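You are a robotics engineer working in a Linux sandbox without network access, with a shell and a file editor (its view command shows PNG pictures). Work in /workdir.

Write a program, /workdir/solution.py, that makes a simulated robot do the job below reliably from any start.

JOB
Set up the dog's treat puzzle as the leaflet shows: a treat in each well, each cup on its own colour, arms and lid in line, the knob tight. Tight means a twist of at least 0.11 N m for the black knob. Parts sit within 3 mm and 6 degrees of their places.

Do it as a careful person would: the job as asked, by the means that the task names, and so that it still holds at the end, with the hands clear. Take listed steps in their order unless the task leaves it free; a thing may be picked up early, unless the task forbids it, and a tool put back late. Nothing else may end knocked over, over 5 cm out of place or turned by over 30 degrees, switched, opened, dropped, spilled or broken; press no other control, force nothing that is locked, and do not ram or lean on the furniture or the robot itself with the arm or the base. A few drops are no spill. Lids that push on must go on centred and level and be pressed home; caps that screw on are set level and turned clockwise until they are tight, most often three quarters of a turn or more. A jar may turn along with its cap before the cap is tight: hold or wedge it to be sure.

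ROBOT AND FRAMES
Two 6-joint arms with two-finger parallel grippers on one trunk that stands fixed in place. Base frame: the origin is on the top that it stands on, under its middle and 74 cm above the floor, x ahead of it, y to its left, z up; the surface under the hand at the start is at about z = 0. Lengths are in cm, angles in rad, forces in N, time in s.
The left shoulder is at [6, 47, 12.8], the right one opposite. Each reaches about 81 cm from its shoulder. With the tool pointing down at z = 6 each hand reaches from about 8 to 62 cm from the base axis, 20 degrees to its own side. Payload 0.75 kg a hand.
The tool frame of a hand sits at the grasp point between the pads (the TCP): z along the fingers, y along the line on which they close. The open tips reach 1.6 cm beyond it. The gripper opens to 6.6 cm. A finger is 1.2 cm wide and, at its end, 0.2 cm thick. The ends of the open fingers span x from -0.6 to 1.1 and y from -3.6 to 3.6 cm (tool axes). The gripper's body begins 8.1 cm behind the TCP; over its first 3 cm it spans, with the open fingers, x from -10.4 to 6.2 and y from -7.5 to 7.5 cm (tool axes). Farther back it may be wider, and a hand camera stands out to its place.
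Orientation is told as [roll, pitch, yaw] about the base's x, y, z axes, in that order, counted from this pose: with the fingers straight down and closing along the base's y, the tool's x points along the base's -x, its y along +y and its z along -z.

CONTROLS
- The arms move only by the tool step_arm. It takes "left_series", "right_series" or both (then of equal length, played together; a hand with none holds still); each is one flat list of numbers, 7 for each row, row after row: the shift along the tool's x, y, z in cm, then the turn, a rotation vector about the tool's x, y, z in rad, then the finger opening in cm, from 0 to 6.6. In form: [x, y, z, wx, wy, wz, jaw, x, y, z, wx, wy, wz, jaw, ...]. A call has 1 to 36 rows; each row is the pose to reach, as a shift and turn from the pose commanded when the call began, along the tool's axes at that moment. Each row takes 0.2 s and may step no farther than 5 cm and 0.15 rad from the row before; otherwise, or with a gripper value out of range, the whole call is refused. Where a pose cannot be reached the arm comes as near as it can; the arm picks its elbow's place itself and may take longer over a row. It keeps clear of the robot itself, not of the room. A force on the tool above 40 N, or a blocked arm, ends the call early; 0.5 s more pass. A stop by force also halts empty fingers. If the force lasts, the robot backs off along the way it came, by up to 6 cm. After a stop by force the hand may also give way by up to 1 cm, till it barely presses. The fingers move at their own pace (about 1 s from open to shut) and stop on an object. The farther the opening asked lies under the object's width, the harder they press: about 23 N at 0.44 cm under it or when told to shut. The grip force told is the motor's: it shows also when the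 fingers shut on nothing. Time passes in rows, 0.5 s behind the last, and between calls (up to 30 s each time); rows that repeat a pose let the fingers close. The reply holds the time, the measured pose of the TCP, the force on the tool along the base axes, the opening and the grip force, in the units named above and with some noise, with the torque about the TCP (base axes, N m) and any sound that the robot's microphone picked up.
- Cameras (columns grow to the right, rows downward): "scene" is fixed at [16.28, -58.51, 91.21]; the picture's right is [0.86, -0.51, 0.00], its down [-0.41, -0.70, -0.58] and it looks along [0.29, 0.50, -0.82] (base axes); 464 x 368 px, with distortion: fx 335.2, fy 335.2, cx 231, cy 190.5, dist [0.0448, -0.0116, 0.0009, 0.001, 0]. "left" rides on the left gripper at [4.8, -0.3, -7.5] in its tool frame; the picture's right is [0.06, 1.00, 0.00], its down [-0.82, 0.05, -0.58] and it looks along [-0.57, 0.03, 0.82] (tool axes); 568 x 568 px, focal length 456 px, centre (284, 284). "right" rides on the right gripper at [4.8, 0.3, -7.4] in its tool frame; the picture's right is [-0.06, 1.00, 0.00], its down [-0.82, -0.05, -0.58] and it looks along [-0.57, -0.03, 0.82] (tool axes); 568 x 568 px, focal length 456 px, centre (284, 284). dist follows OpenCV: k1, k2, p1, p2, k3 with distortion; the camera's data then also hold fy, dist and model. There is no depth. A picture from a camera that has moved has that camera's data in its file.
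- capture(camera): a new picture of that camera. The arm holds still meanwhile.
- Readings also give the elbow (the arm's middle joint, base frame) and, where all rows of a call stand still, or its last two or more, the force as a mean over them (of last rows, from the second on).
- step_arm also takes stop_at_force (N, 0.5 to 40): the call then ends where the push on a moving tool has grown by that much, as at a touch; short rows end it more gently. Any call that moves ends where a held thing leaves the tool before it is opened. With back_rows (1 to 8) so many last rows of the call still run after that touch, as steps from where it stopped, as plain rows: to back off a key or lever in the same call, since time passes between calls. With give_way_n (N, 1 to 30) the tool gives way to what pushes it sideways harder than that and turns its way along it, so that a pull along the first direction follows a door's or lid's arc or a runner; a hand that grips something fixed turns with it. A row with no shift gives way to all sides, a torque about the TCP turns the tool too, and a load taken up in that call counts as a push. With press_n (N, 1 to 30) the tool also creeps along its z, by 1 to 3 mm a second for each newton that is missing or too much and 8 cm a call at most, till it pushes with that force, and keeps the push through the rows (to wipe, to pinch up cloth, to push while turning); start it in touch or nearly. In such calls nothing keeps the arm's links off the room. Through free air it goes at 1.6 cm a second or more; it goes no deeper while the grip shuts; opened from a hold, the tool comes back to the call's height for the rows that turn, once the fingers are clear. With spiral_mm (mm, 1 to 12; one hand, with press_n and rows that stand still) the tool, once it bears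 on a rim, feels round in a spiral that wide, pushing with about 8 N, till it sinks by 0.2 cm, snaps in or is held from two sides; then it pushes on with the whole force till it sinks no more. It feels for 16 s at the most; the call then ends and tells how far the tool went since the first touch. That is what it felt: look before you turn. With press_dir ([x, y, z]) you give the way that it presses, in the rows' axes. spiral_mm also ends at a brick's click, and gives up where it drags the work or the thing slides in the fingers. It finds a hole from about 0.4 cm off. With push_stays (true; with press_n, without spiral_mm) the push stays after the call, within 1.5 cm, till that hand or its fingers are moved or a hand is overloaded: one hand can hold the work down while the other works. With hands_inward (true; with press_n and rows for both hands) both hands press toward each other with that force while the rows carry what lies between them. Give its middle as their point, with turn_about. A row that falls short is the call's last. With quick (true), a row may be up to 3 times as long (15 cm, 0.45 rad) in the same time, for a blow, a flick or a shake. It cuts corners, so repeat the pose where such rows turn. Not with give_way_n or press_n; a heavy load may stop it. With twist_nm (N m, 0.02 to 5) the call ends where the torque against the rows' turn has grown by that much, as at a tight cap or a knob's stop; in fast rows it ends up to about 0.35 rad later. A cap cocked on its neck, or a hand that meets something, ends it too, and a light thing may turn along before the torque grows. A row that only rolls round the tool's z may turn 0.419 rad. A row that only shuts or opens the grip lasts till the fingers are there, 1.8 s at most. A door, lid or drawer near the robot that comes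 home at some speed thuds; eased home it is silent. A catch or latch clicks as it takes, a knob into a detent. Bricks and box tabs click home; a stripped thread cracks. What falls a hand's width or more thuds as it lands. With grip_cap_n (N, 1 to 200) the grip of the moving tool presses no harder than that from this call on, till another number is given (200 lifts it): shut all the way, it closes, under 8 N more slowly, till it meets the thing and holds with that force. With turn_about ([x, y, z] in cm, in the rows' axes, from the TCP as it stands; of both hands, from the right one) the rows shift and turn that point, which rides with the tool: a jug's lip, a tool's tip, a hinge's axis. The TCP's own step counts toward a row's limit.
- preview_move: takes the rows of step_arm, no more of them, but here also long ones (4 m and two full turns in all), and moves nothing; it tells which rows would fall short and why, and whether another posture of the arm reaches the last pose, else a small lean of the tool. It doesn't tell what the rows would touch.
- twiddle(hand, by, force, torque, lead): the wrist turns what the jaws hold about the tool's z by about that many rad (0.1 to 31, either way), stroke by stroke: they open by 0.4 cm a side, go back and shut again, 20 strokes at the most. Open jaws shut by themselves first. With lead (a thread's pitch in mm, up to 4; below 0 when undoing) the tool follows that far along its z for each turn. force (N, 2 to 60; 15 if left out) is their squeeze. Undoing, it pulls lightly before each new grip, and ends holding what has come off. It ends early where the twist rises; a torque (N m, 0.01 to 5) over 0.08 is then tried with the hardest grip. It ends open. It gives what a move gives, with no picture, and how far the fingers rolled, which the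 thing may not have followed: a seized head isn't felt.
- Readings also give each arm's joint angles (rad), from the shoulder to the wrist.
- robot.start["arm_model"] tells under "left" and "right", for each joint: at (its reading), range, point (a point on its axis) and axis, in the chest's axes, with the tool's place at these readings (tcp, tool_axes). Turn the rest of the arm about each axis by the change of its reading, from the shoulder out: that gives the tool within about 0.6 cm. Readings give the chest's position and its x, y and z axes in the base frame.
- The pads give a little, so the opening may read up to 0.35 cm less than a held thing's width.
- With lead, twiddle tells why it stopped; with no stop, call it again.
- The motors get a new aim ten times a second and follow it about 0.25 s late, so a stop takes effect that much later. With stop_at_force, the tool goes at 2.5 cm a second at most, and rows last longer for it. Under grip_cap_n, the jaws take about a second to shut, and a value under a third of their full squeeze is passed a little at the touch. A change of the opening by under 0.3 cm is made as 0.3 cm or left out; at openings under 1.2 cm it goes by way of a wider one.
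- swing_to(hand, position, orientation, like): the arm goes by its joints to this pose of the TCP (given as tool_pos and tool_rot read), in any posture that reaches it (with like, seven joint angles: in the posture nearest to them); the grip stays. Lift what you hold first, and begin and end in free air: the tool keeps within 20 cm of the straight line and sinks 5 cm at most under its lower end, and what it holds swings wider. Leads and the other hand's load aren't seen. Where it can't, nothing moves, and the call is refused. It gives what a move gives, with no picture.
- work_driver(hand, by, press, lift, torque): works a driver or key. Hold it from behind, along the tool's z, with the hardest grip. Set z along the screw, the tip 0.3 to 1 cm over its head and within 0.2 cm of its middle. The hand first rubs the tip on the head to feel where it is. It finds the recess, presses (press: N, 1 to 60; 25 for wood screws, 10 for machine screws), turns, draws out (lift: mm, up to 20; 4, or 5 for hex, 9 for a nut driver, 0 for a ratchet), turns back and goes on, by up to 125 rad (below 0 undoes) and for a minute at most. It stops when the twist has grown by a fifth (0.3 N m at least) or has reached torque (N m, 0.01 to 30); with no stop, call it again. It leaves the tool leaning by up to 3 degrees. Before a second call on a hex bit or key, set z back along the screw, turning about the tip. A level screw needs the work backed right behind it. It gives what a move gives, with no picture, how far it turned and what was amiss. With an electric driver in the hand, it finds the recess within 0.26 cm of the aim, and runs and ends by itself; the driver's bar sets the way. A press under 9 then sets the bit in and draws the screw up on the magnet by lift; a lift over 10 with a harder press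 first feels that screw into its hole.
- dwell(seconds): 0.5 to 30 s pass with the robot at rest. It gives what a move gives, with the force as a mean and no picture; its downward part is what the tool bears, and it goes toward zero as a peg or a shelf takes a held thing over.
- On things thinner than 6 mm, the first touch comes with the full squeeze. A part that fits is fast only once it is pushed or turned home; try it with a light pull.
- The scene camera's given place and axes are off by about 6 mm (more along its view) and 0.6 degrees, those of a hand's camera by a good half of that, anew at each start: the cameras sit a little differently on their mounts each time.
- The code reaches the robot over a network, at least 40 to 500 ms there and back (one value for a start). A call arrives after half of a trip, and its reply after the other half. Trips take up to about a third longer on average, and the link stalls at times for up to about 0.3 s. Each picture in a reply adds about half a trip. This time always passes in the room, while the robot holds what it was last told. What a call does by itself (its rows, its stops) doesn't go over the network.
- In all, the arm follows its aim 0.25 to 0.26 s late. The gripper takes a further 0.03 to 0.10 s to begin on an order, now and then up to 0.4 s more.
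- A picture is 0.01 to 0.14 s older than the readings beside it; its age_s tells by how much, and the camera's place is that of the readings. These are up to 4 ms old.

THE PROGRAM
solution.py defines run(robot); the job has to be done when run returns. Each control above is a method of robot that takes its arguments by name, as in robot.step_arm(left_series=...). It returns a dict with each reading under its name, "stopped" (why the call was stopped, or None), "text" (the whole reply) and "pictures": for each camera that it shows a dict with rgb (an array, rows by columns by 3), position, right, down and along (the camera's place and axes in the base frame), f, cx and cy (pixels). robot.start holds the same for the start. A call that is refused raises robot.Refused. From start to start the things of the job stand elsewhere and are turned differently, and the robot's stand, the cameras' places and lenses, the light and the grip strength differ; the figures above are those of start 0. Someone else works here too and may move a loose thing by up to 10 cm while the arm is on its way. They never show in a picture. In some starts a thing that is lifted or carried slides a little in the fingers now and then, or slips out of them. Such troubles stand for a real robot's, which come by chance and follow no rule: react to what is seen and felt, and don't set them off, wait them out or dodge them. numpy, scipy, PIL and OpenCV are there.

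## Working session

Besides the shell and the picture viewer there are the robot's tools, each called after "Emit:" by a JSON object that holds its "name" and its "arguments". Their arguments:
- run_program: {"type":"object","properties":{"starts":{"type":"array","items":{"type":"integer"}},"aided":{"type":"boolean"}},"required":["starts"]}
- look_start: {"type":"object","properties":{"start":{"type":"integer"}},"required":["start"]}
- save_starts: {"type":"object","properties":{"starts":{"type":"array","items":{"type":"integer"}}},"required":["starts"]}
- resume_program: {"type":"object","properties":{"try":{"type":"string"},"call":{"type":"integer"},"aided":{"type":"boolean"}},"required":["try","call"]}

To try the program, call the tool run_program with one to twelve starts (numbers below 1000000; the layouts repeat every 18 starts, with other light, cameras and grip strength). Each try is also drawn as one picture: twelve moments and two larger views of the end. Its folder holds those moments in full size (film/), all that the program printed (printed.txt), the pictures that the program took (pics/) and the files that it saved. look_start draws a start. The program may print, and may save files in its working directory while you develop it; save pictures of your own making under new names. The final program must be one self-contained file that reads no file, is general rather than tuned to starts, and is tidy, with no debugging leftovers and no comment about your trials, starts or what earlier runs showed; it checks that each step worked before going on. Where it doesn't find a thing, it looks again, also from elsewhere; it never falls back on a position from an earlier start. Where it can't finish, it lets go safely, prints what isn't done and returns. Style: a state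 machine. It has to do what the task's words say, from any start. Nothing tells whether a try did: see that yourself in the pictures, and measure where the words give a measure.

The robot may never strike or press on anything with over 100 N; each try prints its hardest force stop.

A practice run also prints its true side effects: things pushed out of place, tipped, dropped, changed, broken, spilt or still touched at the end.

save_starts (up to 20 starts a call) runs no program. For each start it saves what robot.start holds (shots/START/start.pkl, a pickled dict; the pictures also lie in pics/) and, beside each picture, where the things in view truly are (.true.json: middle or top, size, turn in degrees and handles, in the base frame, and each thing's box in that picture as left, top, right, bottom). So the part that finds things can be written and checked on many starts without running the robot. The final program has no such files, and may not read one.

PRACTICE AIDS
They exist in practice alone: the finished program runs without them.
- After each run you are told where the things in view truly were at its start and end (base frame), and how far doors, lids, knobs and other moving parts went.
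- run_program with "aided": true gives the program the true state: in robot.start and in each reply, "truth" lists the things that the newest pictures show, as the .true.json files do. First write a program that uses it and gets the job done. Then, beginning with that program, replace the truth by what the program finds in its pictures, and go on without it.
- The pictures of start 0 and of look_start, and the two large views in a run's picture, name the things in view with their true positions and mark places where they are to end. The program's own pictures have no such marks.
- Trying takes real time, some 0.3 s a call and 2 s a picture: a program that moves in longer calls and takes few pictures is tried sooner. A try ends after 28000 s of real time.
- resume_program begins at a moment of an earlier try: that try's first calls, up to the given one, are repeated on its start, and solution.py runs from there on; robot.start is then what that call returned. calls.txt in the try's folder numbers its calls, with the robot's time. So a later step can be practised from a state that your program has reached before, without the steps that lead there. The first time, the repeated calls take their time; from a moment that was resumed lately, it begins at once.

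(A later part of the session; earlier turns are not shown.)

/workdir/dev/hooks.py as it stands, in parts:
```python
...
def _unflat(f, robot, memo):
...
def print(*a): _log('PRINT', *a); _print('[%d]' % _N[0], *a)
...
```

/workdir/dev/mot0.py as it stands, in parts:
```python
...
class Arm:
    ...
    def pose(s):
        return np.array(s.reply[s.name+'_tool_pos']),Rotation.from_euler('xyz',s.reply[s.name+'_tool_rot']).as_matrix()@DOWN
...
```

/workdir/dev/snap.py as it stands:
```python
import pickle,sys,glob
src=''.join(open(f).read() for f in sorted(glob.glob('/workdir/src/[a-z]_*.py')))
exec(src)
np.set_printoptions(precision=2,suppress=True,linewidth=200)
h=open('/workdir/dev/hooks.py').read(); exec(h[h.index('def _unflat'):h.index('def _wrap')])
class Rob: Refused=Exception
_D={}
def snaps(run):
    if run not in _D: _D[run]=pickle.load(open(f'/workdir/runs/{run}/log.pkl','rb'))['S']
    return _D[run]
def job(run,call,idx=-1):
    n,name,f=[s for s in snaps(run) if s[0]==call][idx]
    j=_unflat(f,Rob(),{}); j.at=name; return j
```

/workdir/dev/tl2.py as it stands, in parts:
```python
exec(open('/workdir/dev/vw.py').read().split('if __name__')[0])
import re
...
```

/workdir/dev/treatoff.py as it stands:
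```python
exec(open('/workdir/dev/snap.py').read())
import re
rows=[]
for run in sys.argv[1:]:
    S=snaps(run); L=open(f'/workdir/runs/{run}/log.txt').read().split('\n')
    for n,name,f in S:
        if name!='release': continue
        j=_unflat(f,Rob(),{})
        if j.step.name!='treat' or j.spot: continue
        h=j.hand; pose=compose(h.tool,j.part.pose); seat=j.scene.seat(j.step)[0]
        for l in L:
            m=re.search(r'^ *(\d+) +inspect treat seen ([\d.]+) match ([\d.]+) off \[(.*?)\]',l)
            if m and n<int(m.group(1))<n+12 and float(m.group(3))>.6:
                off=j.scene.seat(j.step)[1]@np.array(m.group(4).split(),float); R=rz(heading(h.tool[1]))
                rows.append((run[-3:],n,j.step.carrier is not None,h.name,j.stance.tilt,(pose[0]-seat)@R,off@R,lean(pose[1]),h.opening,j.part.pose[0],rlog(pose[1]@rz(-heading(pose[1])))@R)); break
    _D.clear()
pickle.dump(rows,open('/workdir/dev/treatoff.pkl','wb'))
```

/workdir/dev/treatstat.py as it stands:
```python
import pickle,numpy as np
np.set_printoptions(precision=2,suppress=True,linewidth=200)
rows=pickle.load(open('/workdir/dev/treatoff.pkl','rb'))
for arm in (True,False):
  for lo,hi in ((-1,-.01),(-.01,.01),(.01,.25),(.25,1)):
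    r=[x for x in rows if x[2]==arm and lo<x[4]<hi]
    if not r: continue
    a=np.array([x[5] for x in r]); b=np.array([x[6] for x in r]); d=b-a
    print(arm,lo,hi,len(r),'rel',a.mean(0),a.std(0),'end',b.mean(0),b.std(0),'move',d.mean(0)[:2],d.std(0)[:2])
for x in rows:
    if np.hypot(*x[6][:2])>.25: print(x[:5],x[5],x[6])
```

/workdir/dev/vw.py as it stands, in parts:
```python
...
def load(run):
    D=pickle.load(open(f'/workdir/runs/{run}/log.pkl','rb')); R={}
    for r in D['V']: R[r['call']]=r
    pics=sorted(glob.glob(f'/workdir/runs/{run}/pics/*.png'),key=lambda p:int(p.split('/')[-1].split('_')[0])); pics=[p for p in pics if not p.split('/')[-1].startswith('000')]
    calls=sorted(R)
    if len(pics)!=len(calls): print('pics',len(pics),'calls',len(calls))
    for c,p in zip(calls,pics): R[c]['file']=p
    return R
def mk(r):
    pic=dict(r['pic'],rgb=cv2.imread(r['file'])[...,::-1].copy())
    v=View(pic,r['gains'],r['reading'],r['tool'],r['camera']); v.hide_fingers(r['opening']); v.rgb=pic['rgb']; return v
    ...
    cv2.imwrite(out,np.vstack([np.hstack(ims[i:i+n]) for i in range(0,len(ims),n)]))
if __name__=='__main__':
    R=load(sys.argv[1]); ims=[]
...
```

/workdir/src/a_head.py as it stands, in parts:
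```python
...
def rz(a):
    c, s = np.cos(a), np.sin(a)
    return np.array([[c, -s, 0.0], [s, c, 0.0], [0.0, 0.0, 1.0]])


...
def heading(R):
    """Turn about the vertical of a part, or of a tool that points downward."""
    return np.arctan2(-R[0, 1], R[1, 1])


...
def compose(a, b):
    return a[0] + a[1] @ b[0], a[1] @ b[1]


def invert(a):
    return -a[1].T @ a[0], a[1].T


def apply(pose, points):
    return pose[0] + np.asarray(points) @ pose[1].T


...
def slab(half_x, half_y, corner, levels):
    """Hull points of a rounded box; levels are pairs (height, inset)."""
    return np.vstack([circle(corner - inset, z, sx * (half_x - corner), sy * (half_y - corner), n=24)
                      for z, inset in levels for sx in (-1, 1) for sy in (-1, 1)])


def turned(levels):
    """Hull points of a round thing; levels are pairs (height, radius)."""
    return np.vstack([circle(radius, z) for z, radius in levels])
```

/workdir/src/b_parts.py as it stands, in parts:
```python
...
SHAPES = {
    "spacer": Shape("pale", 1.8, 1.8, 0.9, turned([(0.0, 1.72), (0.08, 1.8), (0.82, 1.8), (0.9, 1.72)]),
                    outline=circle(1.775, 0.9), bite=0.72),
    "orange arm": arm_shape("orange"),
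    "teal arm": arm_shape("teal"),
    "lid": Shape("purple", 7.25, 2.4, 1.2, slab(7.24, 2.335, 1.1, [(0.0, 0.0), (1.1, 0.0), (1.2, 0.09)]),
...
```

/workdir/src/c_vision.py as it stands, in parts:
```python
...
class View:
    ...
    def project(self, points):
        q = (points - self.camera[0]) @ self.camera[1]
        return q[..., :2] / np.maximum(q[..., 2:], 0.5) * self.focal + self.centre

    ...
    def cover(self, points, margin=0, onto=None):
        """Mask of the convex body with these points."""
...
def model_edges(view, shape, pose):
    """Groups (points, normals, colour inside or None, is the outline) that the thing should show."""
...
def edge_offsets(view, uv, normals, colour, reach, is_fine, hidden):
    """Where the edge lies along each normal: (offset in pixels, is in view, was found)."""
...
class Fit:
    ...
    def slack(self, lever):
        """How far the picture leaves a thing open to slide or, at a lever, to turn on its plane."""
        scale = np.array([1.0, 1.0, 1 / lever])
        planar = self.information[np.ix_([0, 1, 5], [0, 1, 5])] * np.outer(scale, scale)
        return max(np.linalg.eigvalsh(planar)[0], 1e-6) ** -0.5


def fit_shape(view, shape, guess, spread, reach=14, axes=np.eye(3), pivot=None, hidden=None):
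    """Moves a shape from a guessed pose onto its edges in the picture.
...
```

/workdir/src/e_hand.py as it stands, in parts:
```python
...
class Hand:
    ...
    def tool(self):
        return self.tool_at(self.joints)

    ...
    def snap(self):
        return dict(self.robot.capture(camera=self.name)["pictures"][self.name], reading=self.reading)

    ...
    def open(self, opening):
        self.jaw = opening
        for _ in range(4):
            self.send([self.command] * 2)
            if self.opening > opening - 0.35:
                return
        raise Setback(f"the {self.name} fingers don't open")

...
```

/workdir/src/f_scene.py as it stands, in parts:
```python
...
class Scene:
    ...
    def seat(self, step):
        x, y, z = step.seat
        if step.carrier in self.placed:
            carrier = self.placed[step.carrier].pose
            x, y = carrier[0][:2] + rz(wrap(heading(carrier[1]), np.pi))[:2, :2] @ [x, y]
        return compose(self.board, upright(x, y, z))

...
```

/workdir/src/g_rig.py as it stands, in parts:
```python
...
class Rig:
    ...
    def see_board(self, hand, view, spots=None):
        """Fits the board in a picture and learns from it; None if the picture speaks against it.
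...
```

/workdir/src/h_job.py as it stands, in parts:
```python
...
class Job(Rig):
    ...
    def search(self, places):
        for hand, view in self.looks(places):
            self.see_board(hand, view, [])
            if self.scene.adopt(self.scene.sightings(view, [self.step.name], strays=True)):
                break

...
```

```bash
cd /workdir/dev && cat > truestat.py <<'E'
import sys,re,numpy as np,collections
np.set_printoptions(precision=2,suppress=True,linewidth=200)
D=collections.defaultdict(list)
for run in sys.argv[1:]:
    for l in open(f'/workdir/runs/{run}/log.txt'):
        m=re.search(r'TRUE (\S+) (\S+) (\S+) (\S+) \[(.*)\]',l)
        if m:
            tag,name,t,z=m.groups()[:4]; name=name.split('_')[-1]; t=float(t); v=np.array(m.group(5).split(),float)
            if np.abs(v).max()<1: D[name,tag,0 if t<.06 else 1 if t<.3 else 2].append(v)
for k in sorted(D): v=np.array(D[k]); print(k,len(v),'mean',v.mean(0),'sd',v.std(0))
E
python3 truestat.py $(ls ../runs | grep ^039); python3 treatoff.py $(ls ../runs | grep "^039") && python3 treatstat.py
```

```text
('arm', 'loadfar', 0) 3 mean [-0.03 -0.02  0.03] sd [0.04 0.06 0.04]
('arm', 'loadfar', 1) 7 mean [-0.01  0.06  0.07] sd [0.04 0.04 0.05]
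('arm', 'loadfar', 2) 2 mean [-0.07  0.02  0.01] sd [0.05 0.04 0.01]
('arm', 'loadnear', 0) 3 mean [-0.04 -0.01  0.02] sd [0.02 0.05 0.03]
('arm', 'loadnear', 1) 5 mean [-0.03  0.04  0.02] sd [0.03 0.03 0.04]
('arm', 'loadnear', 2) 4 mean [-0.05  0.05  0.04] sd [0.05 0.03 0.07]
('arm', 'loose0.4', 0) 4 mean [ 0.1  -0.    0.03] sd [0.13 0.11 0.04]
('arm', 'loose0.4', 1) 5 mean [0.09 0.09 0.1 ] sd [0.08 0.07 0.04]
('arm', 'loose0.4', 2) 5 mean [-0.02  0.24  0.08] sd [0.25 0.23 0.07]
('arm', 'loose1.0', 0) 4 mean [0.1  0.01 0.03] sd [0.12 0.1  0.05]
('arm', 'loose1.0', 1) 5 mean [0.09 0.08 0.09] sd [0.08 0.07 0.05]
('arm', 'loose1.0', 2) 5 mean [-0.02  0.23  0.04] sd [0.24 0.23 0.07]
('cup', 'loadfar', 0) 13 mean [-0.03 -0.03  0.08] sd [0.05 0.05 0.08]
('cup', 'loadfar', 1) 8 mean [-0.04  0.09  0.07] sd [0.09 0.05 0.08]
('cup', 'loadfar', 2) 3 mean [-0.09  0.03  0.04] sd [0.06 0.07 0.08]
('cup', 'loadnear', 0) 13 mean [-0.01 -0.01  0.09] sd [0.06 0.07 0.07]
('cup', 'loadnear', 1) 8 mean [-0.04  0.06  0.06] sd [0.06 0.05 0.06]
('cup', 'loadnear', 2) 3 mean [-0.12  0.04  0.04] sd [0.03 0.06 0.07]
('cup', 'loose0.4', 0) 17 mean [-0.06  0.07  0.08] sd [0.13 0.12 0.1 ]
('cup', 'loose0.4', 1) 8 mean [-0.14  0.09  0.03] sd [0.2  0.12 0.08]
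('cup', 'loose0.4', 2) 3 mean [-0.33 -0.26 -0.05] sd [0.16 0.14 0.04]
('cup', 'loose1.0', 0) 17 mean [-0.06  0.06  0.1 ] sd [0.14 0.12 0.07]
('cup', 'loose1.0', 1) 8 mean [-0.17  0.07  0.04] sd [0.21 0.12 0.05]
('cup', 'loose1.0', 2) 3 mean [-0.44 -0.26 -0.05] sd [0.17 0.14 0.03]
('cup', 'placed', 0) 14 mean [ 0.   -0.03  0.1 ] sd [0.07 0.05 0.02]
('cup', 'placed', 1) 31 mean [0.04 0.02 0.07] sd [0.09 0.06 0.05]
('cup', 'placed', 2) 3 mean [-0.11 -0.03  0.16] sd [0.06 0.04 0.02]
('knob', 'loose0.4', 1) 1 mean [ 0.54  0.18 -0.11] sd [0. 0. 0.]
('knob', 'loose1.0', 1) 1 mean [ 0.61  0.13 -0.15] sd [0. 0. 0.]
('lid', 'loadfar', 0) 1 mean [ 0.02 -0.04 -0.1 ] sd [0. 0. 0.]
('lid', 'loadfar', 1) 3 mean [ 0.11 -0.01 -0.14] sd [0.04 0.   0.01]
('lid', 'loadfar', 2) 2 mean [ 0.21  0.04 -0.03] sd [0.01 0.01 0.03]
('lid', 'loadnear', 0) 1 mean [ 0.03  0.   -0.19] sd [0. 0. 0.]
('lid', 'loadnear', 1) 3 mean [ 0.13  0.02 -0.12] sd [0.02 0.03 0.06]
('lid', 'loadnear', 2) 2 mean [ 0.15  0.07 -0.02] sd [0.02 0.01 0.04]
('lid', 'loose0.4', 0) 3 mean [-0.03 -0.02 -0.23] sd [0.14 0.   0.04]
('lid', 'loose0.4', 1) 4 mean [ 0.11 -0.02 -0.18] sd [0.06 0.22 0.06]
('lid', 'loose0.4', 2) 2 mean [ 0.24 -0.19 -0.01] sd [0.04 0.51 0.1 ]
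('lid', 'loose1.0', 0) 3 mean [-0.   -0.04 -0.3 ] sd [0.11 0.01 0.07]
('lid', 'loose1.0', 1) 3 mean [ 0.1   0.07 -0.25] sd [0.07 0.13 0.05]
('lid', 'loose1.0', 2) 3 mean [ 0.2  -0.25 -0.12] sd [0.1  0.42 0.08]
('spacer', 'loadfar', 0) 1 mean [ 0.   -0.04 -0.03] sd [0. 0. 0.]
('spacer', 'loadfar', 1) 3 mean [ 0.04  0.02 -0.05] sd [0.02 0.04 0.05]
('spacer', 'loadfar', 2) 2 mean [ 0.12  0.1  -0.05] sd [0.02 0.02 0.03]
('spacer', 'loadnear', 0) 1 mean [-0.02 -0.03 -0.08] sd [0. 0. 0.]
('spacer', 'loadnear', 1) 3 mean [ 0.03  0.02 -0.06] sd [0.01 0.02 0.05]
('spacer', 'loadnear', 2) 2 mean [ 0.09  0.07 -0.11] sd [0.   0.02 0.07]
('spacer', 'loose0.4', 0) 1 mean [ 0.14 -0.14 -0.14] sd [0. 0. 0.]
('spacer', 'loose0.4', 1) 3 mean [0.3  0.02 0.04] sd [0.03 0.03 0.06]
('spacer', 'loose0.4', 2) 2 mean [0.25 0.28 0.03] sd [0.31 0.18 0.06]
('spacer', 'loose1.0', 0) 1 mean [ 0.16 -0.14 -0.12] sd [0. 0. 0.]
('spacer', 'loose1.0', 1) 3 mean [0.29 0.02 0.01] sd [0.05 0.03 0.03]
('spacer', 'loose1.0', 2) 2 mean [0.29 0.27 0.01] sd [0.36 0.13 0.01]
('spacer', 'placed', 0) 1 mean [ 0.03 -0.05 -0.05] sd [0. 0. 0.]
('spacer', 'placed', 1) 3 mean [ 0.07  0.01 -0.03] sd [0.06 0.03 0.03]
('spacer', 'placed', 2) 2 mean [0.09 0.04 0.03] sd [0.12 0.01 0.06]
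('treat', 'loadfar', 0) 24 mean [-0.05  0.01  0.14] sd [0.05 0.06 0.07]
('treat', 'loadfar', 1) 17 mean [-0.08  0.01  0.12] sd [0.06 0.06 0.06]
('treat', 'loadfar', 2) 4 mean [-0.18 -0.01  0.16] sd [0.12 0.03 0.09]
('treat', 'loadnear', 0) 24 mean [-0.06 -0.    0.12] sd [0.05 0.06 0.05]
('treat', 'loadnear', 1) 16 mean [-0.06  0.01  0.09] sd [0.05 0.06 0.07]
('treat', 'loadnear', 2) 5 mean [-0.15  0.01  0.13] sd [0.1  0.02 0.04]
('treat', 'loose0.4', 0) 27 mean [-0.11  0.05  0.01] sd [0.19 0.1  0.09]
('treat', 'loose0.4', 1) 16 mean [-0.2   0.06 -0.01] sd [0.17 0.08 0.09]
('treat', 'loose0.4', 2) 5 mean [-0.19  0.12 -0.01] sd [0.24 0.07 0.03]
('treat', 'loose1.0', 0) 29 mean [-0.11  0.04  0.04] sd [0.19 0.1  0.06]
('treat', 'loose1.0', 1) 16 mean [-0.23  0.04  0.03] sd [0.19 0.08 0.05]
('treat', 'loose1.0', 2) 5 mean [-0.26  0.11  0.02] sd [0.26 0.05 0.04]
('treat', 'placed', 0) 25 mean [ 0.03 -0.01 -0.01] sd [0.04 0.05 0.04]
('treat', 'placed', 1) 17 mean [ 0.02 -0.01 -0.01] sd [0.07 0.05 0.05]
('treat', 'placed', 2) 3 mean [ 0.02 -0.06 -0.01] sd [0.12 0.01 0.01]
True -0.01 0.01 16 rel [-0.01  0.03  1.45] [0.05 0.04 0.14] end [-0.06  0.03 -0.01] [0.07 0.06 0.02] move [-0.05  0.  ] [0.06 0.03]
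True 0.01 0.25 7 rel [ 0.01 -0.01  1.52] [0.05 0.05 0.18] end [-0.01 -0.04 -0.03] [0.08 0.1  0.02] move [-0.02 -0.03] [0.1 0.1]
True 0.25 1 1 rel [-0.05  0.01  1.14] [0. 0. 0.] end [-0.19  0.09  0.02] [0. 0. 0.] move [-0.14  0.08] [0. 0.]
False -0.01 0.01 10 rel [ 0.03 -0.03  0.24] [0.04 0.04 0.14] end [-0.05 -0.01  0.04] [0.05 0.06 0.03] move [-0.08  0.02] [0.05 0.04]
False 0.01 0.25 10 rel [-0.   -0.    0.32] [0.05 0.05 0.11] end [-0.1   0.01  0.06] [0.06 0.09 0.03] move [-0.1   0.02] [0.09 0.06]
False 0.25 1 4 rel [-0.02 -0.02  0.34] [0.02 0.04 0.21] end [-0.16  0.01  0.01] [0.04 0.05 0.02] move [-0.15  0.04] [0.03 0.06]
```

```bash
cd /workdir && awk '$1>=283 && $1<=325' runs/039_start145/log.txt | cut -c1-190
```

```text
 283     nudge z 1.38 miss [-0.1   0.01 -0.07] ang 0.5 
 283   settle n=1 [-0.1   0.01 -0.07] bias [-3. -5.  1. -9. -4.  1.]
 284   jaw (15.0,) 3.26 calls 1 tips 1.25
 286   load seen 0.67 match 1.00 d [-0.07 -0.01  0.06] [-0. -0.  0.] at [ 0.47 -0.01  2.87] open 3.26
 286 CARRY  
 289   load seen 0.67 match 1.00 d [-0.01 -0.    0.02] [ 0. -0.  0.] at [ 0.46 -0.01  2.89] open 3.26
 289   board left OK seen 0.18 match 1.00 tw [-0.03  0.01 -0.02] [-0.1  0.   0. ] slack 0.030 [31.19 -3.6 ] 135.8
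 289   inspect lid seen 0.26 match 1.00 off [-0.   -0.01  0.06] yaw -0.0 +-0.2
 289   inspect teal arm seen 0.00 match 0.00 off [0. 0. 0.] yaw 0.2 +-57.3
 289   inspect orange arm seen 0.00 match 0.00 off [0. 0. 0.] yaw 0.2 +-57.3
 289 LOWER  left yaw -1.11 tilt 0.24 along 0.0 cost 0.00 spot None
 290     nudge z 11.60 miss [ 0.01  0.27 -0.11] ang 0.5 
 291   load seen 0.67 match 1.00 d [ 0.01 -0.    0.  ] [-0. -0.  0.] at [ 0.46 -0.01  2.89] open 3.26
 291   board left OK seen 0.15 match 1.00 tw [ 0.03 -0.02  0.02] [0.  0.  0.1] slack 0.032 [31.2  -3.61] 135.9
 291   inspect lid seen 0.22 match 1.00 off [ 0.   -0.03  0.09] yaw 0.2 +-0.2
 291   inspect teal arm seen 0.00 match 0.00 off [0. 0. 0.] yaw 0.2 +-57.3
 291   inspect orange arm seen 0.00 match 0.00 off [0. 0. 0.] yaw 0.2 +-57.3
 292     nudge z 10.75 miss [0.01 0.06 0.01] ang 0.7 
 292   settle n=1 [0.01 0.06 0.01] bias [ 2. -1.  2. -9. -8.  3.]
 292 INSERT  
 293     nudge z 9.75 miss [ 0.02  0.03 -0.59] ang 0.8 T
 294     nudge z 9.45 miss [-0.03  0.07 -0.61] ang 1.1 T
 295    TEXT step_arm the left tool went since the first touch: [-0.17, 0.37, -0.17]
 295   spiral
 296   load seen 0.65 match 1.00 d [ 0.01 -0.   -0.03] [ 0. -0. -0.] at [ 0.48 -0.01  2.87] open 3.22
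 296   thread False knob [ 0.35 -0.12  9.9 ] reading 9.90
 297 PRINT the knob doesn't go down
 297 RECOVER  
 298 CARRY  
 299    TEXT step_arm stopped in row 3 (left hand): the held thing left the tool; the commanded pose is now the measured one
 299 PRINT the left hand was stopped: stopped in row 3 (left hand): the held thing left the tool; the commanded pose is now the measured one
 299 RECOVER  
 301   jaw (1.5,) 1.52 calls 1 tips 16.71
 302 CHECK  
 303   board left OK seen 0.30 match 1.00 tw [ 0.43  0.84 -0.02] [ 0.   0.  -0.3] slack 0.020 [31.63 -2.76] 135.5
 303   inspect lid seen 0.30 match 1.00 off [-0.02 -0.06  0.06] yaw -0.0 +-0.1
 303   inspect teal arm seen 0.00 match 0.00 off [0. 0. 0.] yaw 0.2 +-57.3
 303   inspect orange arm seen 0.00 match 0.00 off [0. 0. 0.] yaw 0.2 +-57.3
 303   inspect knob seen 0.78 match 1.00 off [ 0.09 -0.01  0.08] yaw -0.0 +-13.0
 303 NEXT_STEP  
 303 REACH_KNOB  
 308 GRIP_KNOB  right yaw 3.95 tilt 0.00 along 0.0 cost inf spot None
 309   board right OK seen 0.13 match 1.00 tw [-0.04 -0.05  0.03] [ 0.1 -0.1 -0.1] slack 0.032 [31.61 -2.77] 135.5
 309   inspect knob seen 1.00 match 1.00 off [ 0.04 -0.03  0.07] yaw -0.0 +-9.8
 310     nudge z 12.05 miss [-0.06  0.07  0.  ] ang 0.4 
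 310   settle n=1 [-0.06  0.07  0.  ] bias [-4.  7. -0.  3. -4.  1.]
 311   jaw (18.0,) 3.29 calls 1 tips 11.27
 312     nudge z 10.97 miss [-0.02 -0.02 -0.3 ] ang 0.3 T
 312 TURN_KNOB  
 313     swing 1.95 twist 0.06 [31.6  -2.76 12.85]
 314     swing -0.05 twist 0.08 [31.62 -2.78 12.83]
 315     swing -1.85 twist 0.06 [31.58 -2.79 12.8 ]
 316   jaw (5.4,) 5.37 calls 1 tips 11.20
 318     swing 3.95 twist -0.04 [31.51 -2.96 12.76]
 318 GRIP_KNOB  right yaw 3.95 tilt 0.00 along 0.0 cost inf spot None
 319   board right OK seen 0.05 match 1.00 tw [-0.01 -0.01  0.01] [-0.   0.  -0.1] slack 1000.000 [31.6  -2.78] 135.4
 319   inspect knob seen 1.00 match 1.00 off [ 0.   -0.08  0.01] yaw 0.0 +-10.2
 320     nudge z 12.05 miss [0.06 0.14 0.07] ang 0.5 
 321     nudge z 12.05 miss [-0.06 -0.05  0.11] ang 1.0 
 321   settle n=2 [-0.06 -0.05  0.11] bias [-4.  7.  0.  3. -5.  1.]
 322   jaw (18.0,) 3.26 calls 1 tips 11.08
 323     nudge z 10.80 miss [ 0.   -0.01 -0.3 ] ang 0.5 T
 323 TURN_KNOB  
 324     swing 1.95 twist 0.05 [31.64 -2.9  12.64]
 325     swing -0.05 twist 0.07 [31.45 -2.79 12.58]
```

```bash
cd /workdir/dev && cat > postoff.py <<'E'
exec(open('/workdir/dev/snap.py').read())
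import re,collections
D=collections.defaultdict(list); SP=collections.Counter(); N=collections.Counter()
for run in sys.argv[1:]:
    S=snaps(run); L=open(f'/workdir/runs/{run}/log.txt').read(); last=None
    for n,name,f in S:
        if name=='insert': last=n
        if name!='release': continue
        j=_unflat(f,Rob(),{})
        if j.step.name=='treat' or j.spot: continue
        h=j.hand; pose=compose(h.tool,j.part.pose); seat=j.scene.seat(j.step)[0]; t=abs(j.stance.tilt)
        k=(j.step.name.split()[-1],0 if t<.06 else 1 if t<.3 else 2)
        sp=any(re.search(r'^ *%d +spiral'%c,L,re.M) for c in range(last,n+1)); SP[k]+=sp; N[k]+=1
        if not sp: D[k].append((pose[0]-seat)@rz(heading(h.tool[1])))
    _D.clear()
for k in sorted(D): v=np.array(D[k]); print(k,N[k],'spirals',SP[k],'mean',v.mean(0),'sd',v.std(0))
E
python3 postoff.py $(ls ../runs | grep "^03[01569]"); grep -h "thread " ../runs/03[01569]*/log.txt | awk '{$1="";print}' | sort | head -70 | paste - - 
```

```text
('arm', 0) 58 spirals 0 mean [ 0.03 -0.02 -0.  ] sd [0.03 0.05 0.05]
('arm', 1) 32 spirals 2 mean [0.02 0.   0.01] sd [0.05 0.05 0.06]
('arm', 2) 15 spirals 1 mean [ 0.06 -0.04  0.  ] sd [0.05 0.04 0.05]
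('cup', 0) 110 spirals 0 mean [ 0.03 -0.01 -0.05] sd [0.06 0.05 0.05]
('cup', 1) 46 spirals 0 mean [ 0.03  0.01 -0.02] sd [0.07 0.06 0.07]
('cup', 2) 37 spirals 0 mean [ 0.04 -0.01 -0.01] sd [0.07 0.05 0.06]
('knob', 0) 26 spirals 8 mean [-0.05 -0.01  0.11] sd [0.06 0.04 0.04]
('knob', 1) 13 spirals 6 mean [0.02 0.02 0.03] sd [0.04 0.04 0.05]
('knob', 2) 12 spirals 2 mean [0.07 0.   0.03] sd [0.12 0.03 0.09]
('lid', 0) 21 spirals 0 mean [-0.04 -0.    0.14] sd [0.03 0.04 0.02]
('lid', 1) 20 spirals 1 mean [-0.05  0.02  0.11] sd [0.05 0.03 0.03]
('lid', 2) 11 spirals 7 mean [-0.08 -0.02  0.12] sd [0.03 0.04 0.02]
('spacer', 0) 24 spirals 4 mean [ 0.06 -0.    0.06] sd [0.11 0.06 0.04]
('spacer', 1) 21 spirals 3 mean [ 0.1  -0.01  0.06] sd [0.09 0.06 0.05]
('spacer', 2) 9 spirals 7 mean [ 0.13 -0.04  0.05] sd [0.06 0.09 0.04]
 thread False knob [ 0.35 -0.12 9.9 ] reading 9.90	 thread True knob [ 0.02 -0.01 9.9 ] reading 9.90
 thread True knob [ 0.02 -0.08 9.8 ] reading 9.80	 thread True knob [ 0.03 -0.03 9.94] reading 9.94
 thread True knob [ 0.04 -0.01 9.82] reading 9.82	 thread True knob [ 0.04 -0.02 9.91] reading 9.91
 thread True knob [ 0.04 -0.03 9.86] reading 9.86	 thread True knob [ 0.04 -0.05 9.89] reading 9.89
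 thread True knob [ 0.06 -0.01 10.04] reading 10.04	 thread True knob [ 0.06 -0.02 9.86] reading 9.86
 thread True knob [ 0.06 -0.05 9.87] reading 9.87	 thread True knob [ 0.06 -0.06 9.93] reading 9.93
 thread True knob [ 0.09 -0.1 9.97] reading 9.97	 thread True knob [ 0.11 0.16 10. ] reading 10.00
 thread True knob [ 0.13 0.04 10.01] reading 10.01	 thread True knob [-0. -0.04 9.85] reading 9.85
 thread True knob [-0.01 -0.04 9.83] reading 9.83	 thread True knob [-0.01 -0.05 9.94] reading 9.94
 thread True knob [-0.02 -0.03 9.99] reading 9.99	 thread True knob [-0.02 -0.05 9.87] reading 9.87
 thread True knob [-0.02 -0.07 9.99] reading 9.99	 thread True knob [-0.02 0.04 9.94] reading 9.94
 thread True knob [-0.03 0.1 9.94] reading 9.94	 thread True knob [-0.07 -0.03 10. ] reading 10.00
 thread True knob [-0.08 -0.03 9.98] reading 9.98	 thread True knob [-0.1 0.05 9.95] reading 9.95
 thread True knob [-0.12 0.08 9.77] reading 9.77	 thread True knob [0.03 0.04 9.8 ] reading 9.80
 thread True knob [0.03 0.09 9.94] reading 9.94	 thread True seen 0.00 match 0.00 tw [0. 0. 0.] [0. 0. 0.] knob [ 0.02 -0.04 9.87] reading 9.87
 thread True seen 0.01 match 0.67 tw [-0.01 -0.02 0.01] [-0. 0. -0.] knob [ 0.02 -0.04 9.86] reading 9.87	 thread True seen 0.02 match 1.00 tw [-0.03 -0.01 -0.01] [-0. 0. 0.1] knob [ 0.07 -0.09 9.76] reading 9.75
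 thread True seen 0.02 match 1.00 tw [-0.03 -0.04 0.02] [-0. 0. -0.] knob [ 0.02 -0.1 9.93] reading 9.95	 thread True seen 0.06 match 1.00 tw [-0.02 0.01 0. ] [-0.2 0. -0. ] knob [0.01 0.05 9.93] reading 9.93
 thread True seen 0.06 match 1.00 tw [0.03 0.03 0.01] [ 0. 0.1 -0. ] knob [-0.04 0.07 9.97] reading 9.98	 thread True seen 0.11 match 1.00 tw [ 0.02 -0.01 0.01] [-0.1 0.1 -0.1] knob [ 0.02 -0.02 9.91] reading 9.91
 thread True seen 0.16 match 1.00 tw [0.04 0.05 0.02] [-0. -0. 0.1] knob [0.08 0.04 9.95] reading 9.98	 thread True seen 0.17 match 1.00 tw [ 0.02 -0. 0.02] [0.1 0. 0.1] knob [-0.1 0.11 9.99] reading 10.01
 thread True seen 0.18 match 1.00 tw [0.05 0. 0.04] [-0. 0.1 -0. ] knob [-0.07 0.04 9.91] reading 9.94	 thread True seen 0.19 match 1.00 tw [ 0.06 0.02 -0. ] [-0.2 0.2 -0.1] knob [ 0.08 -0.03 9.9 ] reading 9.90
 thread True seen 0.22 match 1.00 tw [-0.09 -0.04 0.02] [ 0.1 -0.1 -0.1] knob [0.1 0.01 9.94] reading 9.96	
```

```bash
cd /workdir/dev && cat > refit_dims.py <<'E'
exec(open('/workdir/dev/vw.py').read().split('if __name__')[0])
import re
def cases(name,runs=None):
    out=[]
    for run in sorted(glob.glob('/workdir/runs/039*')):
        run=run.split('/')[-1]; R=load(run)
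        for l in open(f'/workdir/runs/{run}/log.txt'):
            m=re.search(r'^ *(\d+) +TRUE (\S+) (\S+) (\S+) (\S+) \[(.*)\]',l)
            if not m or name not in m.group(3) or int(m.group(1)) not in R: continue
            r=R[int(m.group(1))]; nm=m.group(3).replace('_',' '); fs=[f for f in r['fits'] if f[0]==nm]
            off=np.array(m.group(6).split(),float)
            if not fs or np.abs(off).max()>1: continue
            f=max(fs,key=lambda f:f[2]); v=mk(r); v.camera=f[4]
            true=f[1][0]+rz(heading(v.tool[1]))@off
            out.append((m.group(2),nm,v,f[1],true))
    return out
def resid(v,shape,pose):
    o=[]
    for pts,n,col,ol in model_edges(v,shape,pose):
        off,seen,ok=edge_offsets(v,v.project(pts),n,col,3,True,None); o+=list(off[ok])
    return np.array(o)
def test(C,label,**ch):
    rows={}
    for tag,nm,v,pose,true in C:
        s=replace(SHAPES[nm],**ch); held=tag.startswith('load')
        if held and s.is_round: s=replace(s,colour=None,outline=None)
        f=fit_shape(v,s,pose,[1,1,1]+([.003]*3 if s.is_round else [.01,.03,.02] if held else [.002,.002,.05]),4,pose[1])
        ray=true-v.camera[0]; r=resid(v,s,f.pose)
        rows.setdefault('held' if held else tag,[]).append(np.r_[(true-f.pose[0])@rz(heading(v.tool[1])),100*(true[2]-f.pose[0][2])/ray[2],np.mean(np.minimum(np.abs(r-np.median(r)),1)),np.median(r)])
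    print(label,' | '.join('%s %s'%(k,np.median(x,0)) for k,x in rows.items()))
if __name__=='__main__':
    C=cases('lid')
    for hx,hy,c,lv in ((7.24,2.335,1.1,None),(7.24,2.375,1.1,None),(7.27,2.365,1.05,None),(7.3,2.375,1.1,None),(7.36,2.375,1.1,None)):
        test(C,f'lid {hx} {hy} {c}',hull=slab(hx,hy,c,[(0,0),(1.1,0),(1.2,.09)]))
    for lv in ([(0,0),(1.2,0)],[(0,0),(1.15,0),(1.2,.05)],[(0,.09),(.1,0),(1.1,0),(1.2,.09)],[(0,.09),(.1,0),(1.2,0)]):
        test(C,f'lid {lv}',hull=slab(7.27,2.37,1.05,lv))
    for n in ('arm','spacer','treat','cup'): test(cases(n),n)
E
python3 refit_dims.py
```

```text
bash: 12431 Killed                     python3 refit_dims.py
```

```bash
cd /workdir/dev && sed -i "s/v=mk(r); v.camera=f\[4\]$/v=mk(r); v.camera=f[4]; v.masks={k:x for k,x in v.masks.items() if k==SHAPES[nm].colour}/" refit_dims.py && python3 -u refit_dims.py
```

```text
lid 7.24 2.335 1.1 loose1.0 [ 0.14 -0.04 -0.24  1.59  0.22  0.18] | loose0.4 [ 0.13 -0.02 -0.19  1.62  0.19  0.18] | held [ 0.13  0.01 -0.11  1.23  0.23  0.09]
lid 7.24 2.375 1.1 loose1.0 [ 0.09 -0.05 -0.21  1.34  0.17 -0.31] | loose0.4 [ 0.11 -0.03 -0.13  1.14  0.22 -0.41] | held [ 0.07  0.01 -0.04  0.38  0.31 -0.2 ]
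lid 7.27 2.365 1.05 loose1.0 [ 0.09 -0.04 -0.17  1.13  0.16 -0.03] | loose0.4 [ 0.12 -0.02 -0.12  1.04  0.16 -0.12] | held [ 0.08  0.01 -0.05  0.51  0.27 -0.08]
lid 7.3 2.375 1.1 loose1.0 [ 0.07 -0.05 -0.13  0.86  0.13 -0.09] | loose0.4 [ 0.1  -0.03 -0.09  0.8   0.17 -0.21] | held [ 0.06  0.01 -0.02  0.22  0.28 -0.15]
lid 7.36 2.375 1.1 loose1.0 [ 0.09 -0.04 -0.05  0.31  0.16  0.1 ] | loose0.4 [ 0.09 -0.03 -0.05  0.42  0.15 -0.01] | held [ 0.06  0.01 -0.01  0.06  0.27 -0.01]
lid [(0, 0), (1.2, 0)] loose1.0 [ 0.05 -0.04 -0.04  0.26  0.16 -0.07] | loose0.4 [ 0.06 -0.03 -0.02  0.19  0.28 -0.27] | held [ 0.01  0.01  0.04 -0.46  0.39 -0.29]
lid [(0, 0), (1.15, 0), (1.2, 0.05)] loose1.0 [ 0.05 -0.04 -0.1   0.68  0.16 -0.08] | loose0.4 [ 0.09 -0.03 -0.07  0.6   0.23 -0.24] | held [ 0.04  0.01  0.   -0.02  0.35 -0.21]
lid [(0, 0.09), (0.1, 0), (1.1, 0), (1.2, 0.09)] loose1.0 [ 0.08 -0.04 -0.17  1.08  0.15 -0.07] | loose0.4 [ 0.11 -0.02 -0.11  0.97  0.18 -0.18] | held [ 0.07  0.01 -0.04  0.4   0.28 -0.13]
lid [(0, 0.09), (0.1, 0), (1.2, 0)] loose1.0 [ 0.05 -0.04 -0.04  0.26  0.17 -0.08] | loose0.4 [ 0.06 -0.03 -0.02  0.19  0.27 -0.29] | held [ 0.01  0.01  0.04 -0.46  0.39 -0.29]
arm loose1.0 [ 0.07  0.08  0.05 -0.35  0.2   0.11] | loose0.4 [ 0.07  0.08  0.07 -0.6   0.24 -0.06] | held [-0.03  0.05  0.04 -0.39  0.51 -0.08]
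spacer loose1.0 [ 0.28  0.03 -0.01  0.05  0.23  0.  ] | loose0.4 [ 0.28  0.04  0.   -0.03  0.29  0.  ] | held [ 0.04  0.04 -0.05  0.71  0.33  0.06] | placed [ 0.11  0.03 -0.15  0.82  0.3   0.02]
treat loose1.0 [-0.18  0.05  0.02 -0.14  0.2   0.06] | loose0.4 [-0.19  0.06 -0.02  0.2   0.24  0.09] | held [-0.07  0.    0.13 -1.4   0.34 -0.01]
cup loose1.0 [-0.12  0.06  0.08 -0.47  0.19  0.06] | loose0.4 [-0.12  0.05  0.06 -0.43  0.22  0.06] | held [-0.03  0.02  0.08 -0.73  0.31  0.11] | placed [-0.07  0.02  0.3  -1.5   0.31 -0.01]
```

```bash
cd /workdir/dev && cat > rd2.py <<'E'
exec(open('/workdir/dev/refit_dims.py').read().rsplit('if __name__',1)[0])
C=cases('treat')[::2]
for r,cb,ct in ((1.18,.06,.1),(1.165,.06,.1),(1.165,.1,.1),(1.165,.06,.15),(1.165,.1,.15),(1.17,.15,.15),(1.16,.1,.1),(1.16,.06,.06)):
    test(C,f'treat {r} {cb} {ct}',hull=turned([(0,r-cb),(max(.1,cb),r),(1.6-ct,r),(1.6,r-ct)]))
C=cases('cup')[::2]
for r,ct in ((2.3,.15),(2.285,.15),(2.285,.2),(2.275,.15)):
    test(C,f'cup {r} {ct}',hull=turned([(0,r),(3.5,r),(3.8,r-ct)]))
C=cases('spacer')
for r,c in ((1.8,.08),(1.81,.08),(1.8,.05),(1.8,.03),(1.815,.1)):
    test(C,f'spacer {r} {c}',hull=turned([(0,r-c),(c,r),(.9-c,r),(.9,r-c)]))
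E
python3 -u rd2.py
```

```text
treat 1.18 0.06 0.1 loose1.0 [-0.23  0.04  0.   -0.03  0.2   0.08] | held [-0.08  0.    0.14 -1.5   0.35 -0.02] | loose0.4 [ 0.12  0.06  0.18 -1.5   0.19  0.06]
treat 1.165 0.06 0.1 loose1.0 [-0.18  0.04 -0.13  1.    0.22  0.09] | held [-0.03 -0.    0.05 -0.62  0.32 -0.02] | loose0.4 [ 0.17  0.06  0.06 -0.49  0.21  0.09]
treat 1.165 0.1 0.1 loose1.0 [-0.18  0.04 -0.13  1.    0.22  0.09] | held [-0.03 -0.    0.05 -0.52  0.33 -0.01] | loose0.4 [ 0.17  0.06  0.06 -0.49  0.21  0.09]
treat 1.165 0.06 0.15 loose1.0 [-0.16  0.04 -0.23  1.69  0.17  0.07] | held [ 0.   -0.01 -0.04  0.42  0.39  0.01] | loose0.4 [ 0.19  0.06 -0.02  0.21  0.16  0.05]
treat 1.165 0.1 0.15 loose1.0 [-0.13  0.04 -0.23  1.71  0.17  0.07] | held [ 0.   -0.01 -0.04  0.46  0.4  -0.01] | loose0.4 [ 0.19  0.06 -0.02  0.21  0.16  0.05]
treat 1.17 0.15 0.15 loose1.0 [-0.12  0.04 -0.25  1.68  0.14  0.03] | held [ 0.03 -0.01 -0.06  0.65  0.47 -0.  ] | loose0.4 [ 0.19  0.06 -0.02  0.13  0.12  0.02]
treat 1.16 0.1 0.1 loose1.0 [-0.16  0.04 -0.18  1.34  0.23  0.1 ] | held [-0.01 -0.    0.02 -0.24  0.32 -0.01] | loose0.4 [ 0.19  0.06  0.02 -0.15  0.22  0.09]
treat 1.16 0.06 0.06 loose1.0 [-0.18  0.04 -0.11  0.76  0.27  0.11] | held [-0.04 -0.    0.1  -1.1   0.28  0.01] | loose0.4 [ 0.18  0.06  0.08 -0.66  0.27  0.12]
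cup 2.3 0.15 loose1.0 [-0.12 -0.02  0.07 -0.44  0.2   0.06] | held [-0.03  0.03  0.1  -0.89  0.31  0.12] | placed [-0.07  0.02  0.27 -1.34  0.34  0.02] | loose0.4 [-0.11  0.14  0.07 -0.52  0.22  0.05]
cup 2.285 0.15 loose1.0 [-0.09 -0.01 -0.    0.02  0.21  0.08] | held [-0.01  0.03  0.05 -0.46  0.33  0.12] | placed [-0.04  0.02  0.19 -0.95  0.34  0.02] | loose0.4 [-0.08  0.13  0.01 -0.08  0.23  0.08]
cup 2.285 0.2 loose1.0 [-0.09 -0.02 -0.03  0.15  0.22  0.08] | held [ 0.    0.03 -0.02  0.15  0.28  0.05] | placed [-0.04  0.02  0.17 -0.78  0.35  0.02] | loose0.4 [-0.08  0.13 -0.05  0.35  0.29  0.09]
cup 2.275 0.15 loose1.0 [-0.08 -0.01 -0.05  0.32  0.22  0.09] | held [ 0.01  0.03  0.02 -0.18  0.35  0.12] | placed [-0.02  0.02  0.1  -0.51  0.32  0.03] | loose0.4 [-0.06  0.13 -0.03  0.22  0.23  0.09]
spacer 1.8 0.08 loose1.0 [ 0.28  0.03 -0.01  0.05  0.23  0.  ] | loose0.4 [ 0.28  0.04  0.   -0.03  0.29  0.  ] | held [ 0.04  0.04 -0.05  0.71  0.33  0.06] | placed [ 0.11  0.03 -0.15  0.82  0.3   0.02]
spacer 1.81 0.08 loose1.0 [ 0.28  0.03 -0.01  0.05  0.23  0.  ] | loose0.4 [ 0.28  0.04  0.   -0.03  0.29  0.  ] | held [ 0.01  0.04 -0.02  0.28  0.33  0.06] | placed [ 0.11  0.03 -0.15  0.82  0.3   0.02]
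spacer 1.8 0.05 loose1.0 [ 0.28  0.03 -0.01  0.05  0.23  0.  ] | loose0.4 [ 0.28  0.04  0.   -0.03  0.29  0.  ] | held [-0.02  0.04  0.02 -0.2   0.31  0.02] | placed [ 0.11  0.03 -0.15  0.82  0.3   0.02]
spacer 1.8 0.03 loose1.0 [ 0.28  0.03 -0.01  0.05  0.23  0.  ] | loose0.4 [ 0.28  0.04  0.   -0.03  0.29  0.  ] | held [-0.05  0.03  0.05 -0.62  0.3   0.02] | placed [ 0.11  0.03 -0.15  0.82  0.3   0.02]
spacer 1.815 0.1 loose1.0 [ 0.28  0.03 -0.01  0.05  0.23  0.  ] | loose0.4 [ 0.28  0.04  0.   -0.03  0.29  0.  ] | held [ 0.03  0.04 -0.05  0.7   0.41  0.11] | placed [ 0.11  0.03 -0.15  0.82  0.3   0.02]
```

```bash
cd /workdir && python3 - <<'E'
import re,glob
import numpy as np
for name in ('knob','spacer','lid','orange arm','teal arm'):
  print('==',name)
  for f in sorted(glob.glob('runs/03[01569]_*/log.txt')):
    cur=None; seq=None; tilt=None; pre=None
    for l in open(f):
        m=re.search(r'LOCATE (.*) (on|in) ',l)
        if m: cur=m.group(1)
        m=re.search(r'LOWER.* tilt (\S+)',l)
        if m: tilt=m.group(1)
        m=re.search(r'settle n=\d+ \[(.*?)\]',l)
        if m: pre=np.hypot(*np.array(m.group(1).split(),float)[:2])
        if 'INSERT' in l and cur==name: seq=[]; p0=pre; continue
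        if seq is not None:
            m=re.search(r'nudge z (\S+) miss \[(.*?)\]',l)
            if m:
                v=np.array(m.group(2).split(),float); seq.append('%.2f>%.2f(%.2f)'%(float(m.group(1)),float(m.group(1))-v[2],np.hypot(*v[:2])))
            m=re.search(r'first touch: (\[.*\])',l)
            if m: seq.append('SP'+m.group(1))
            elif 'spiral' in l and not (seq and seq[-1].startswith('SP')): seq.append('SP')
            if re.search(r'RELEASE|RECOVER',l):
                if any(s.startswith('SP') for s in seq) or name=='knob' and '035' in f: print(f[5:17],tilt,'%.2f'%p0,' '.join(seq[:5]),l.split()[1][:3])
                seq=None
E
```

```text
== knob
030_start110 0.12 0.07 9.75>10.37(0.17) 9.45>10.36(0.15) SP[-0.08, 0.25, -0.45] REL
031_start104 0.00 0.06 9.75>10.28(0.27) 9.45>10.18(0.29) SP[-0.13, 0.21, -0.29] REL
031_start112 0.24 0.06 9.75>10.18(0.31) 9.45>10.06(0.18) SP[0.17, -0.24, -0.26] REL
031_start115 0.12 0.05 9.75>10.30(0.13) 9.45>10.22(0.22) SP[-0.01, 0.09, -0.25] REL
031_start117 0.48 0.06 9.75>10.18(0.24) 9.45>10.11(0.38) SP[-0.06, 0.19, -0.25] REL
031_start119 0.00 0.03 9.75>10.29(0.23) 9.45>10.16(0.17) SP[-0.04, 0.09, -0.28] REL
035_start120 0.00 0.05 9.75>10.20(0.13) 9.45>9.93(0.04) REL
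035_start121 0.48 0.04 9.75>9.87(0.07) REL
035_start122 0.00 0.05 9.75>10.20(0.16) 9.45>9.88(0.02) REL
035_start123 0.24 0.04 9.75>10.35(0.23) 9.45>10.11(0.27) SP[-0.04, 0.12, -0.24] REL
035_start124 0.00 0.04 9.75>10.22(0.04) 9.45>9.97(0.05) REL
035_start125 0.00 0.08 9.75>10.37(0.05) 9.45>10.25(0.18) SP[-0.07, 0.09, -0.35] REL
035_start126 0.36 0.07 9.75>10.24(0.06) 9.45>10.13(0.27) SP[-0.13, 0.19, -0.2] REL
035_start127 0.24 0.03 9.75>10.22(0.19) 9.45>9.82(0.06) REL
035_start128 0.12 0.01 9.75>10.27(0.10) 9.45>10.22(0.17) SP[-0.1, 0.17, -0.31] REL
035_start129 0.48 0.06 9.75>10.07(0.11) 9.45>9.82(0.08) REL
035_start130 0.24 0.07 9.75>10.22(0.04) 9.45>9.91(0.18) REL
035_start131 0.00 0.04 9.75>10.30(0.07) 9.45>10.21(0.14) SP[-0.07, 0.16, -0.27] REL
036_start133 0.12 0.07 9.75>10.45(0.13) 9.45>10.26(0.10) SP[0.01, 0.06, -0.27] REL
036_start140 0.00 0.04 9.75>10.23(0.34) 9.45>10.16(0.38) SP[0.01, 0.02, -0.59] REL
036_start142 0.00 0.04 9.75>10.41(0.26) 9.45>10.37(0.37) SP[-0.24, 0.34, -0.42] REL
036_start143 0.00 0.08 9.75>10.44(0.11) 9.45>10.42(0.16) SP[-0.18, 0.21, -0.44] 9.25>9.99(0.18) REL
039_start145 0.24 0.06 9.75>10.34(0.04) 9.45>10.06(0.08) SP[-0.17, 0.37, -0.17] REC
039_start146 0.12 0.08 9.75>10.45(0.21) 9.45>10.43(0.35) SP[-0.06, 0.09, -0.45] 9.25>10.00(0.19) REL
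039_start149 0.00 0.06 9.75>10.10(0.04) 9.45>10.07(0.02) SP[-0.05, 0.07, -0.13] REL
== spacer
030_start101 0.12 0.04 9.50>9.40(0.10) 8.10>8.77(0.25) 7.80>8.69(0.24) SP[-0.04, 0.06, -0.28] 6.60>6.66(0.11) REL
030_start105 0.24 0.04 9.50>9.73(0.07) 8.10>8.42(0.12) 6.60>8.21(0.17) 6.30>8.04(0.17) SP[-0.01, -0.01, -5.57] REL
030_start108 0.36 0.04 9.50>9.62(0.17) 8.10>9.06(0.27) 7.80>9.02(0.26) SP[-0.1, 0.15, -5.41] 2.20>2.32(0.15) REL
031_start108 0.36 0.06 9.50>9.54(0.03) 8.10>8.89(0.11) 7.80>8.85(0.13) SP[-0.07, 0.01, -6.52] REL
031_start116 0.00 0.07 9.50>9.55(0.05) 8.10>8.83(0.10) 7.80>8.79(0.12) SP[-0.03, 0.07, -6.49] REL
031_start117 0.48 0.06 9.50>9.60(0.04) 8.10>9.02(0.02) 7.80>8.99(0.04) SP[-0.06, 0.08, -6.57] REL
035_start126 0.36 0.04 9.50>9.67(0.09) 8.10>8.91(0.16) 7.80>8.78(0.22) SP[-0.12, 0.08, -6.35] 2.20>2.47(0.14) REL
035_start127 0.24 0.05 9.50>9.75(0.10) 8.10>8.58(0.19) 7.80>8.42(0.14) 6.60>8.31(0.15) 6.30>8.23(0.22) REL
035_start129 0.48 0.08 9.50>9.55(0.08) 8.10>8.72(0.15) 7.80>8.43(0.10) 6.60>8.03(0.40) 6.30>8.01(0.40) REL
035_start131 0.00 0.06 9.50>9.61(0.13) 8.10>8.77(0.20) 7.80>8.74(0.19) SP[-0.08, 0.09, -5.83] 2.20>2.18(0.04) REL
036_start135 0.48 0.02 9.50>9.91(0.14) 8.10>8.47(0.09) 6.60>8.15(0.38) 6.30>8.05(0.46) SP[-0.02, 0.07, -4.88] REL
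036_start137 0.12 0.04 9.50>9.45(0.07) 8.10>8.73(0.16) 7.80>8.63(0.20) SP[-0.03, 0.05, -0.27] 6.60>6.74(0.08) REL
036_start141 0.24 0.01 9.50>9.57(0.09) 8.10>8.36(0.12) 6.60>8.32(0.14) 6.30>8.23(0.14) SP[-0.1, 0.16, -0.64] REL
036_start142 0.00 0.06 9.50>9.70(0.15) 8.10>8.62(0.22) 7.80>8.60(0.21) 7.60>8.30(0.13) 6.60>8.27(0.13) REL
036_start143 0.00 0.10 9.50>9.56(0.10) 8.10>8.90(0.16) 7.80>8.83(0.16) SP[-0.05, 0.16, -5.8] 2.20>2.26(0.14) REL
039_start144 0.36 0.04 9.50>9.77(0.10) 8.10>8.90(0.18) 7.80>8.74(0.12) SP[-0.1, 0.12, -5.95] 2.20>2.18(0.10) REL
039_start147 0.48 0.00 9.50>9.56(0.11) 8.10>8.71(0.17) 7.80>8.45(0.11) 6.60>8.31(0.24) 6.30>8.12(0.34) REL
== lid
030_start100 0.36 0.04 9.50>9.48(0.08) 7.70>8.99(0.09) 7.40>8.95(0.09) SP[-0.04, 0.15, -1.03] REL
030_start105 0.24 0.05 9.50>9.65(0.03) 7.70>9.02(0.07) 7.40>9.00(0.08) SP[-0.02, 0.12, -1.1] REL
030_start108 0.36 0.06 9.50>10.04(0.13) 9.20>10.01(0.20) SP[-0.09, 0.15, -1.19] REL
030_start109 0.24 0.05 9.50>9.73(0.03) 7.70>8.75(0.17) 7.40>8.70(0.17) SP[-0.09, 0.1, -0.92] REL
031_start108 0.36 0.05 9.50>9.75(0.14) 7.70>9.05(0.22) 7.40>8.89(0.22) SP[-0.07, 0.18, -1.09] REL
031_start115 0.36 0.04 9.50>9.51(0.09) 7.70>9.02(0.14) 7.40>9.01(0.15) SP[-0.07, 0.13, -1.06] 7.20>7.92(0.14) REL
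031_start118 0.48 0.04 9.50>9.48(0.11) 7.70>9.01(0.13) 7.40>8.96(0.10) SP[-0.09, 0.18, -1.11] REL
035_start126 0.36 0.14 9.50>9.45(0.16) 7.70>8.90(0.08) 7.40>8.89(0.08) SP[-0.06, 0.15, -1.02] REL
035_start127 0.24 0.08 9.50>9.64(0.01) 7.70>9.01(0.09) 7.40>8.92(0.16) SP[-0.15, 0.16, -1.07] REL
036_start136 0.48 0.16 9.50>9.53(0.04) 7.70>8.90(0.07) 7.40>8.85(0.09) SP[-0.16, 0.11, -1.02] REL
039_start144 0.36 0.07 9.50>9.62(0.11) 7.70>8.95(0.21) 7.40>8.91(0.22) SP[-0.12, 0.17, -1.12] REL
039_start148 0.36 0.02 9.50>9.56(0.16) 7.70>9.10(0.20) 7.40>9.06(0.18) SP[-0.14, 0.17, -1.17] REL
== orange arm
030_start108 0.36 0.04 9.50>9.23(0.01) 8.10>8.93(0.28) 7.80>8.79(0.15) SP[-0.09, 0.08, -5.6] REL
035_start127 0.24 0.04 9.50>9.74(0.02) 8.10>8.81(0.11) 7.80>8.80(0.11) SP[-0.05, 0.15, -5.55] REL
039_start144 0.36 0.08 9.50>9.61(0.06) 8.10>8.82(0.11) 7.80>8.78(0.10) SP[-0.09, 0.01, -5.66] REL
== teal arm
035_start126 0.48 0.08 9.50>10.24(0.31) 9.20>10.21(0.36) SP[0.47, -0.22, -0.06] 9.00>10.14(0.14) REC
036_start141 0.24 0.04 9.50>9.90(0.18) 8.10>8.88(0.13) 7.80>8.87(0.12) SP[-0.04, 0.16, -3.4] REL
```

```bash
cd /workdir/dev && cat > th.py <<'E'
exec(open('/workdir/dev/vw.py').read().split('if __name__')[0])
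R=load('039_start145'); r=R[296]; v=mk(r)
exec(open('/workdir/dev/snap.py').read())
j=job('039_start145',292); f=[f for f in r['fits'] if f[0]=='knob'][-1]
v.cover(apply(f[1],SHAPES['knob'].hull),4,v.hidden)
b=j.scene.board; fit=j.see_board(j.hand,v)
print(fit.seen,fit.match,fit.slack(10),apply(invert(b),f[1][0]),apply(invert(fit.pose),f[1][0]))
k=compose(v.tool,compose(invert(r['tool']),f[1])); print(apply(invert(j.scene.board),k[0]))
E
python3 th.py
```

```text
0.1355421686746988 1.0 0.0300684000873643 [ 0.35 -0.12  9.9 ] [ 0.1  -0.02  9.9 ]
[ 0.19 -0.07  9.9 ]
```

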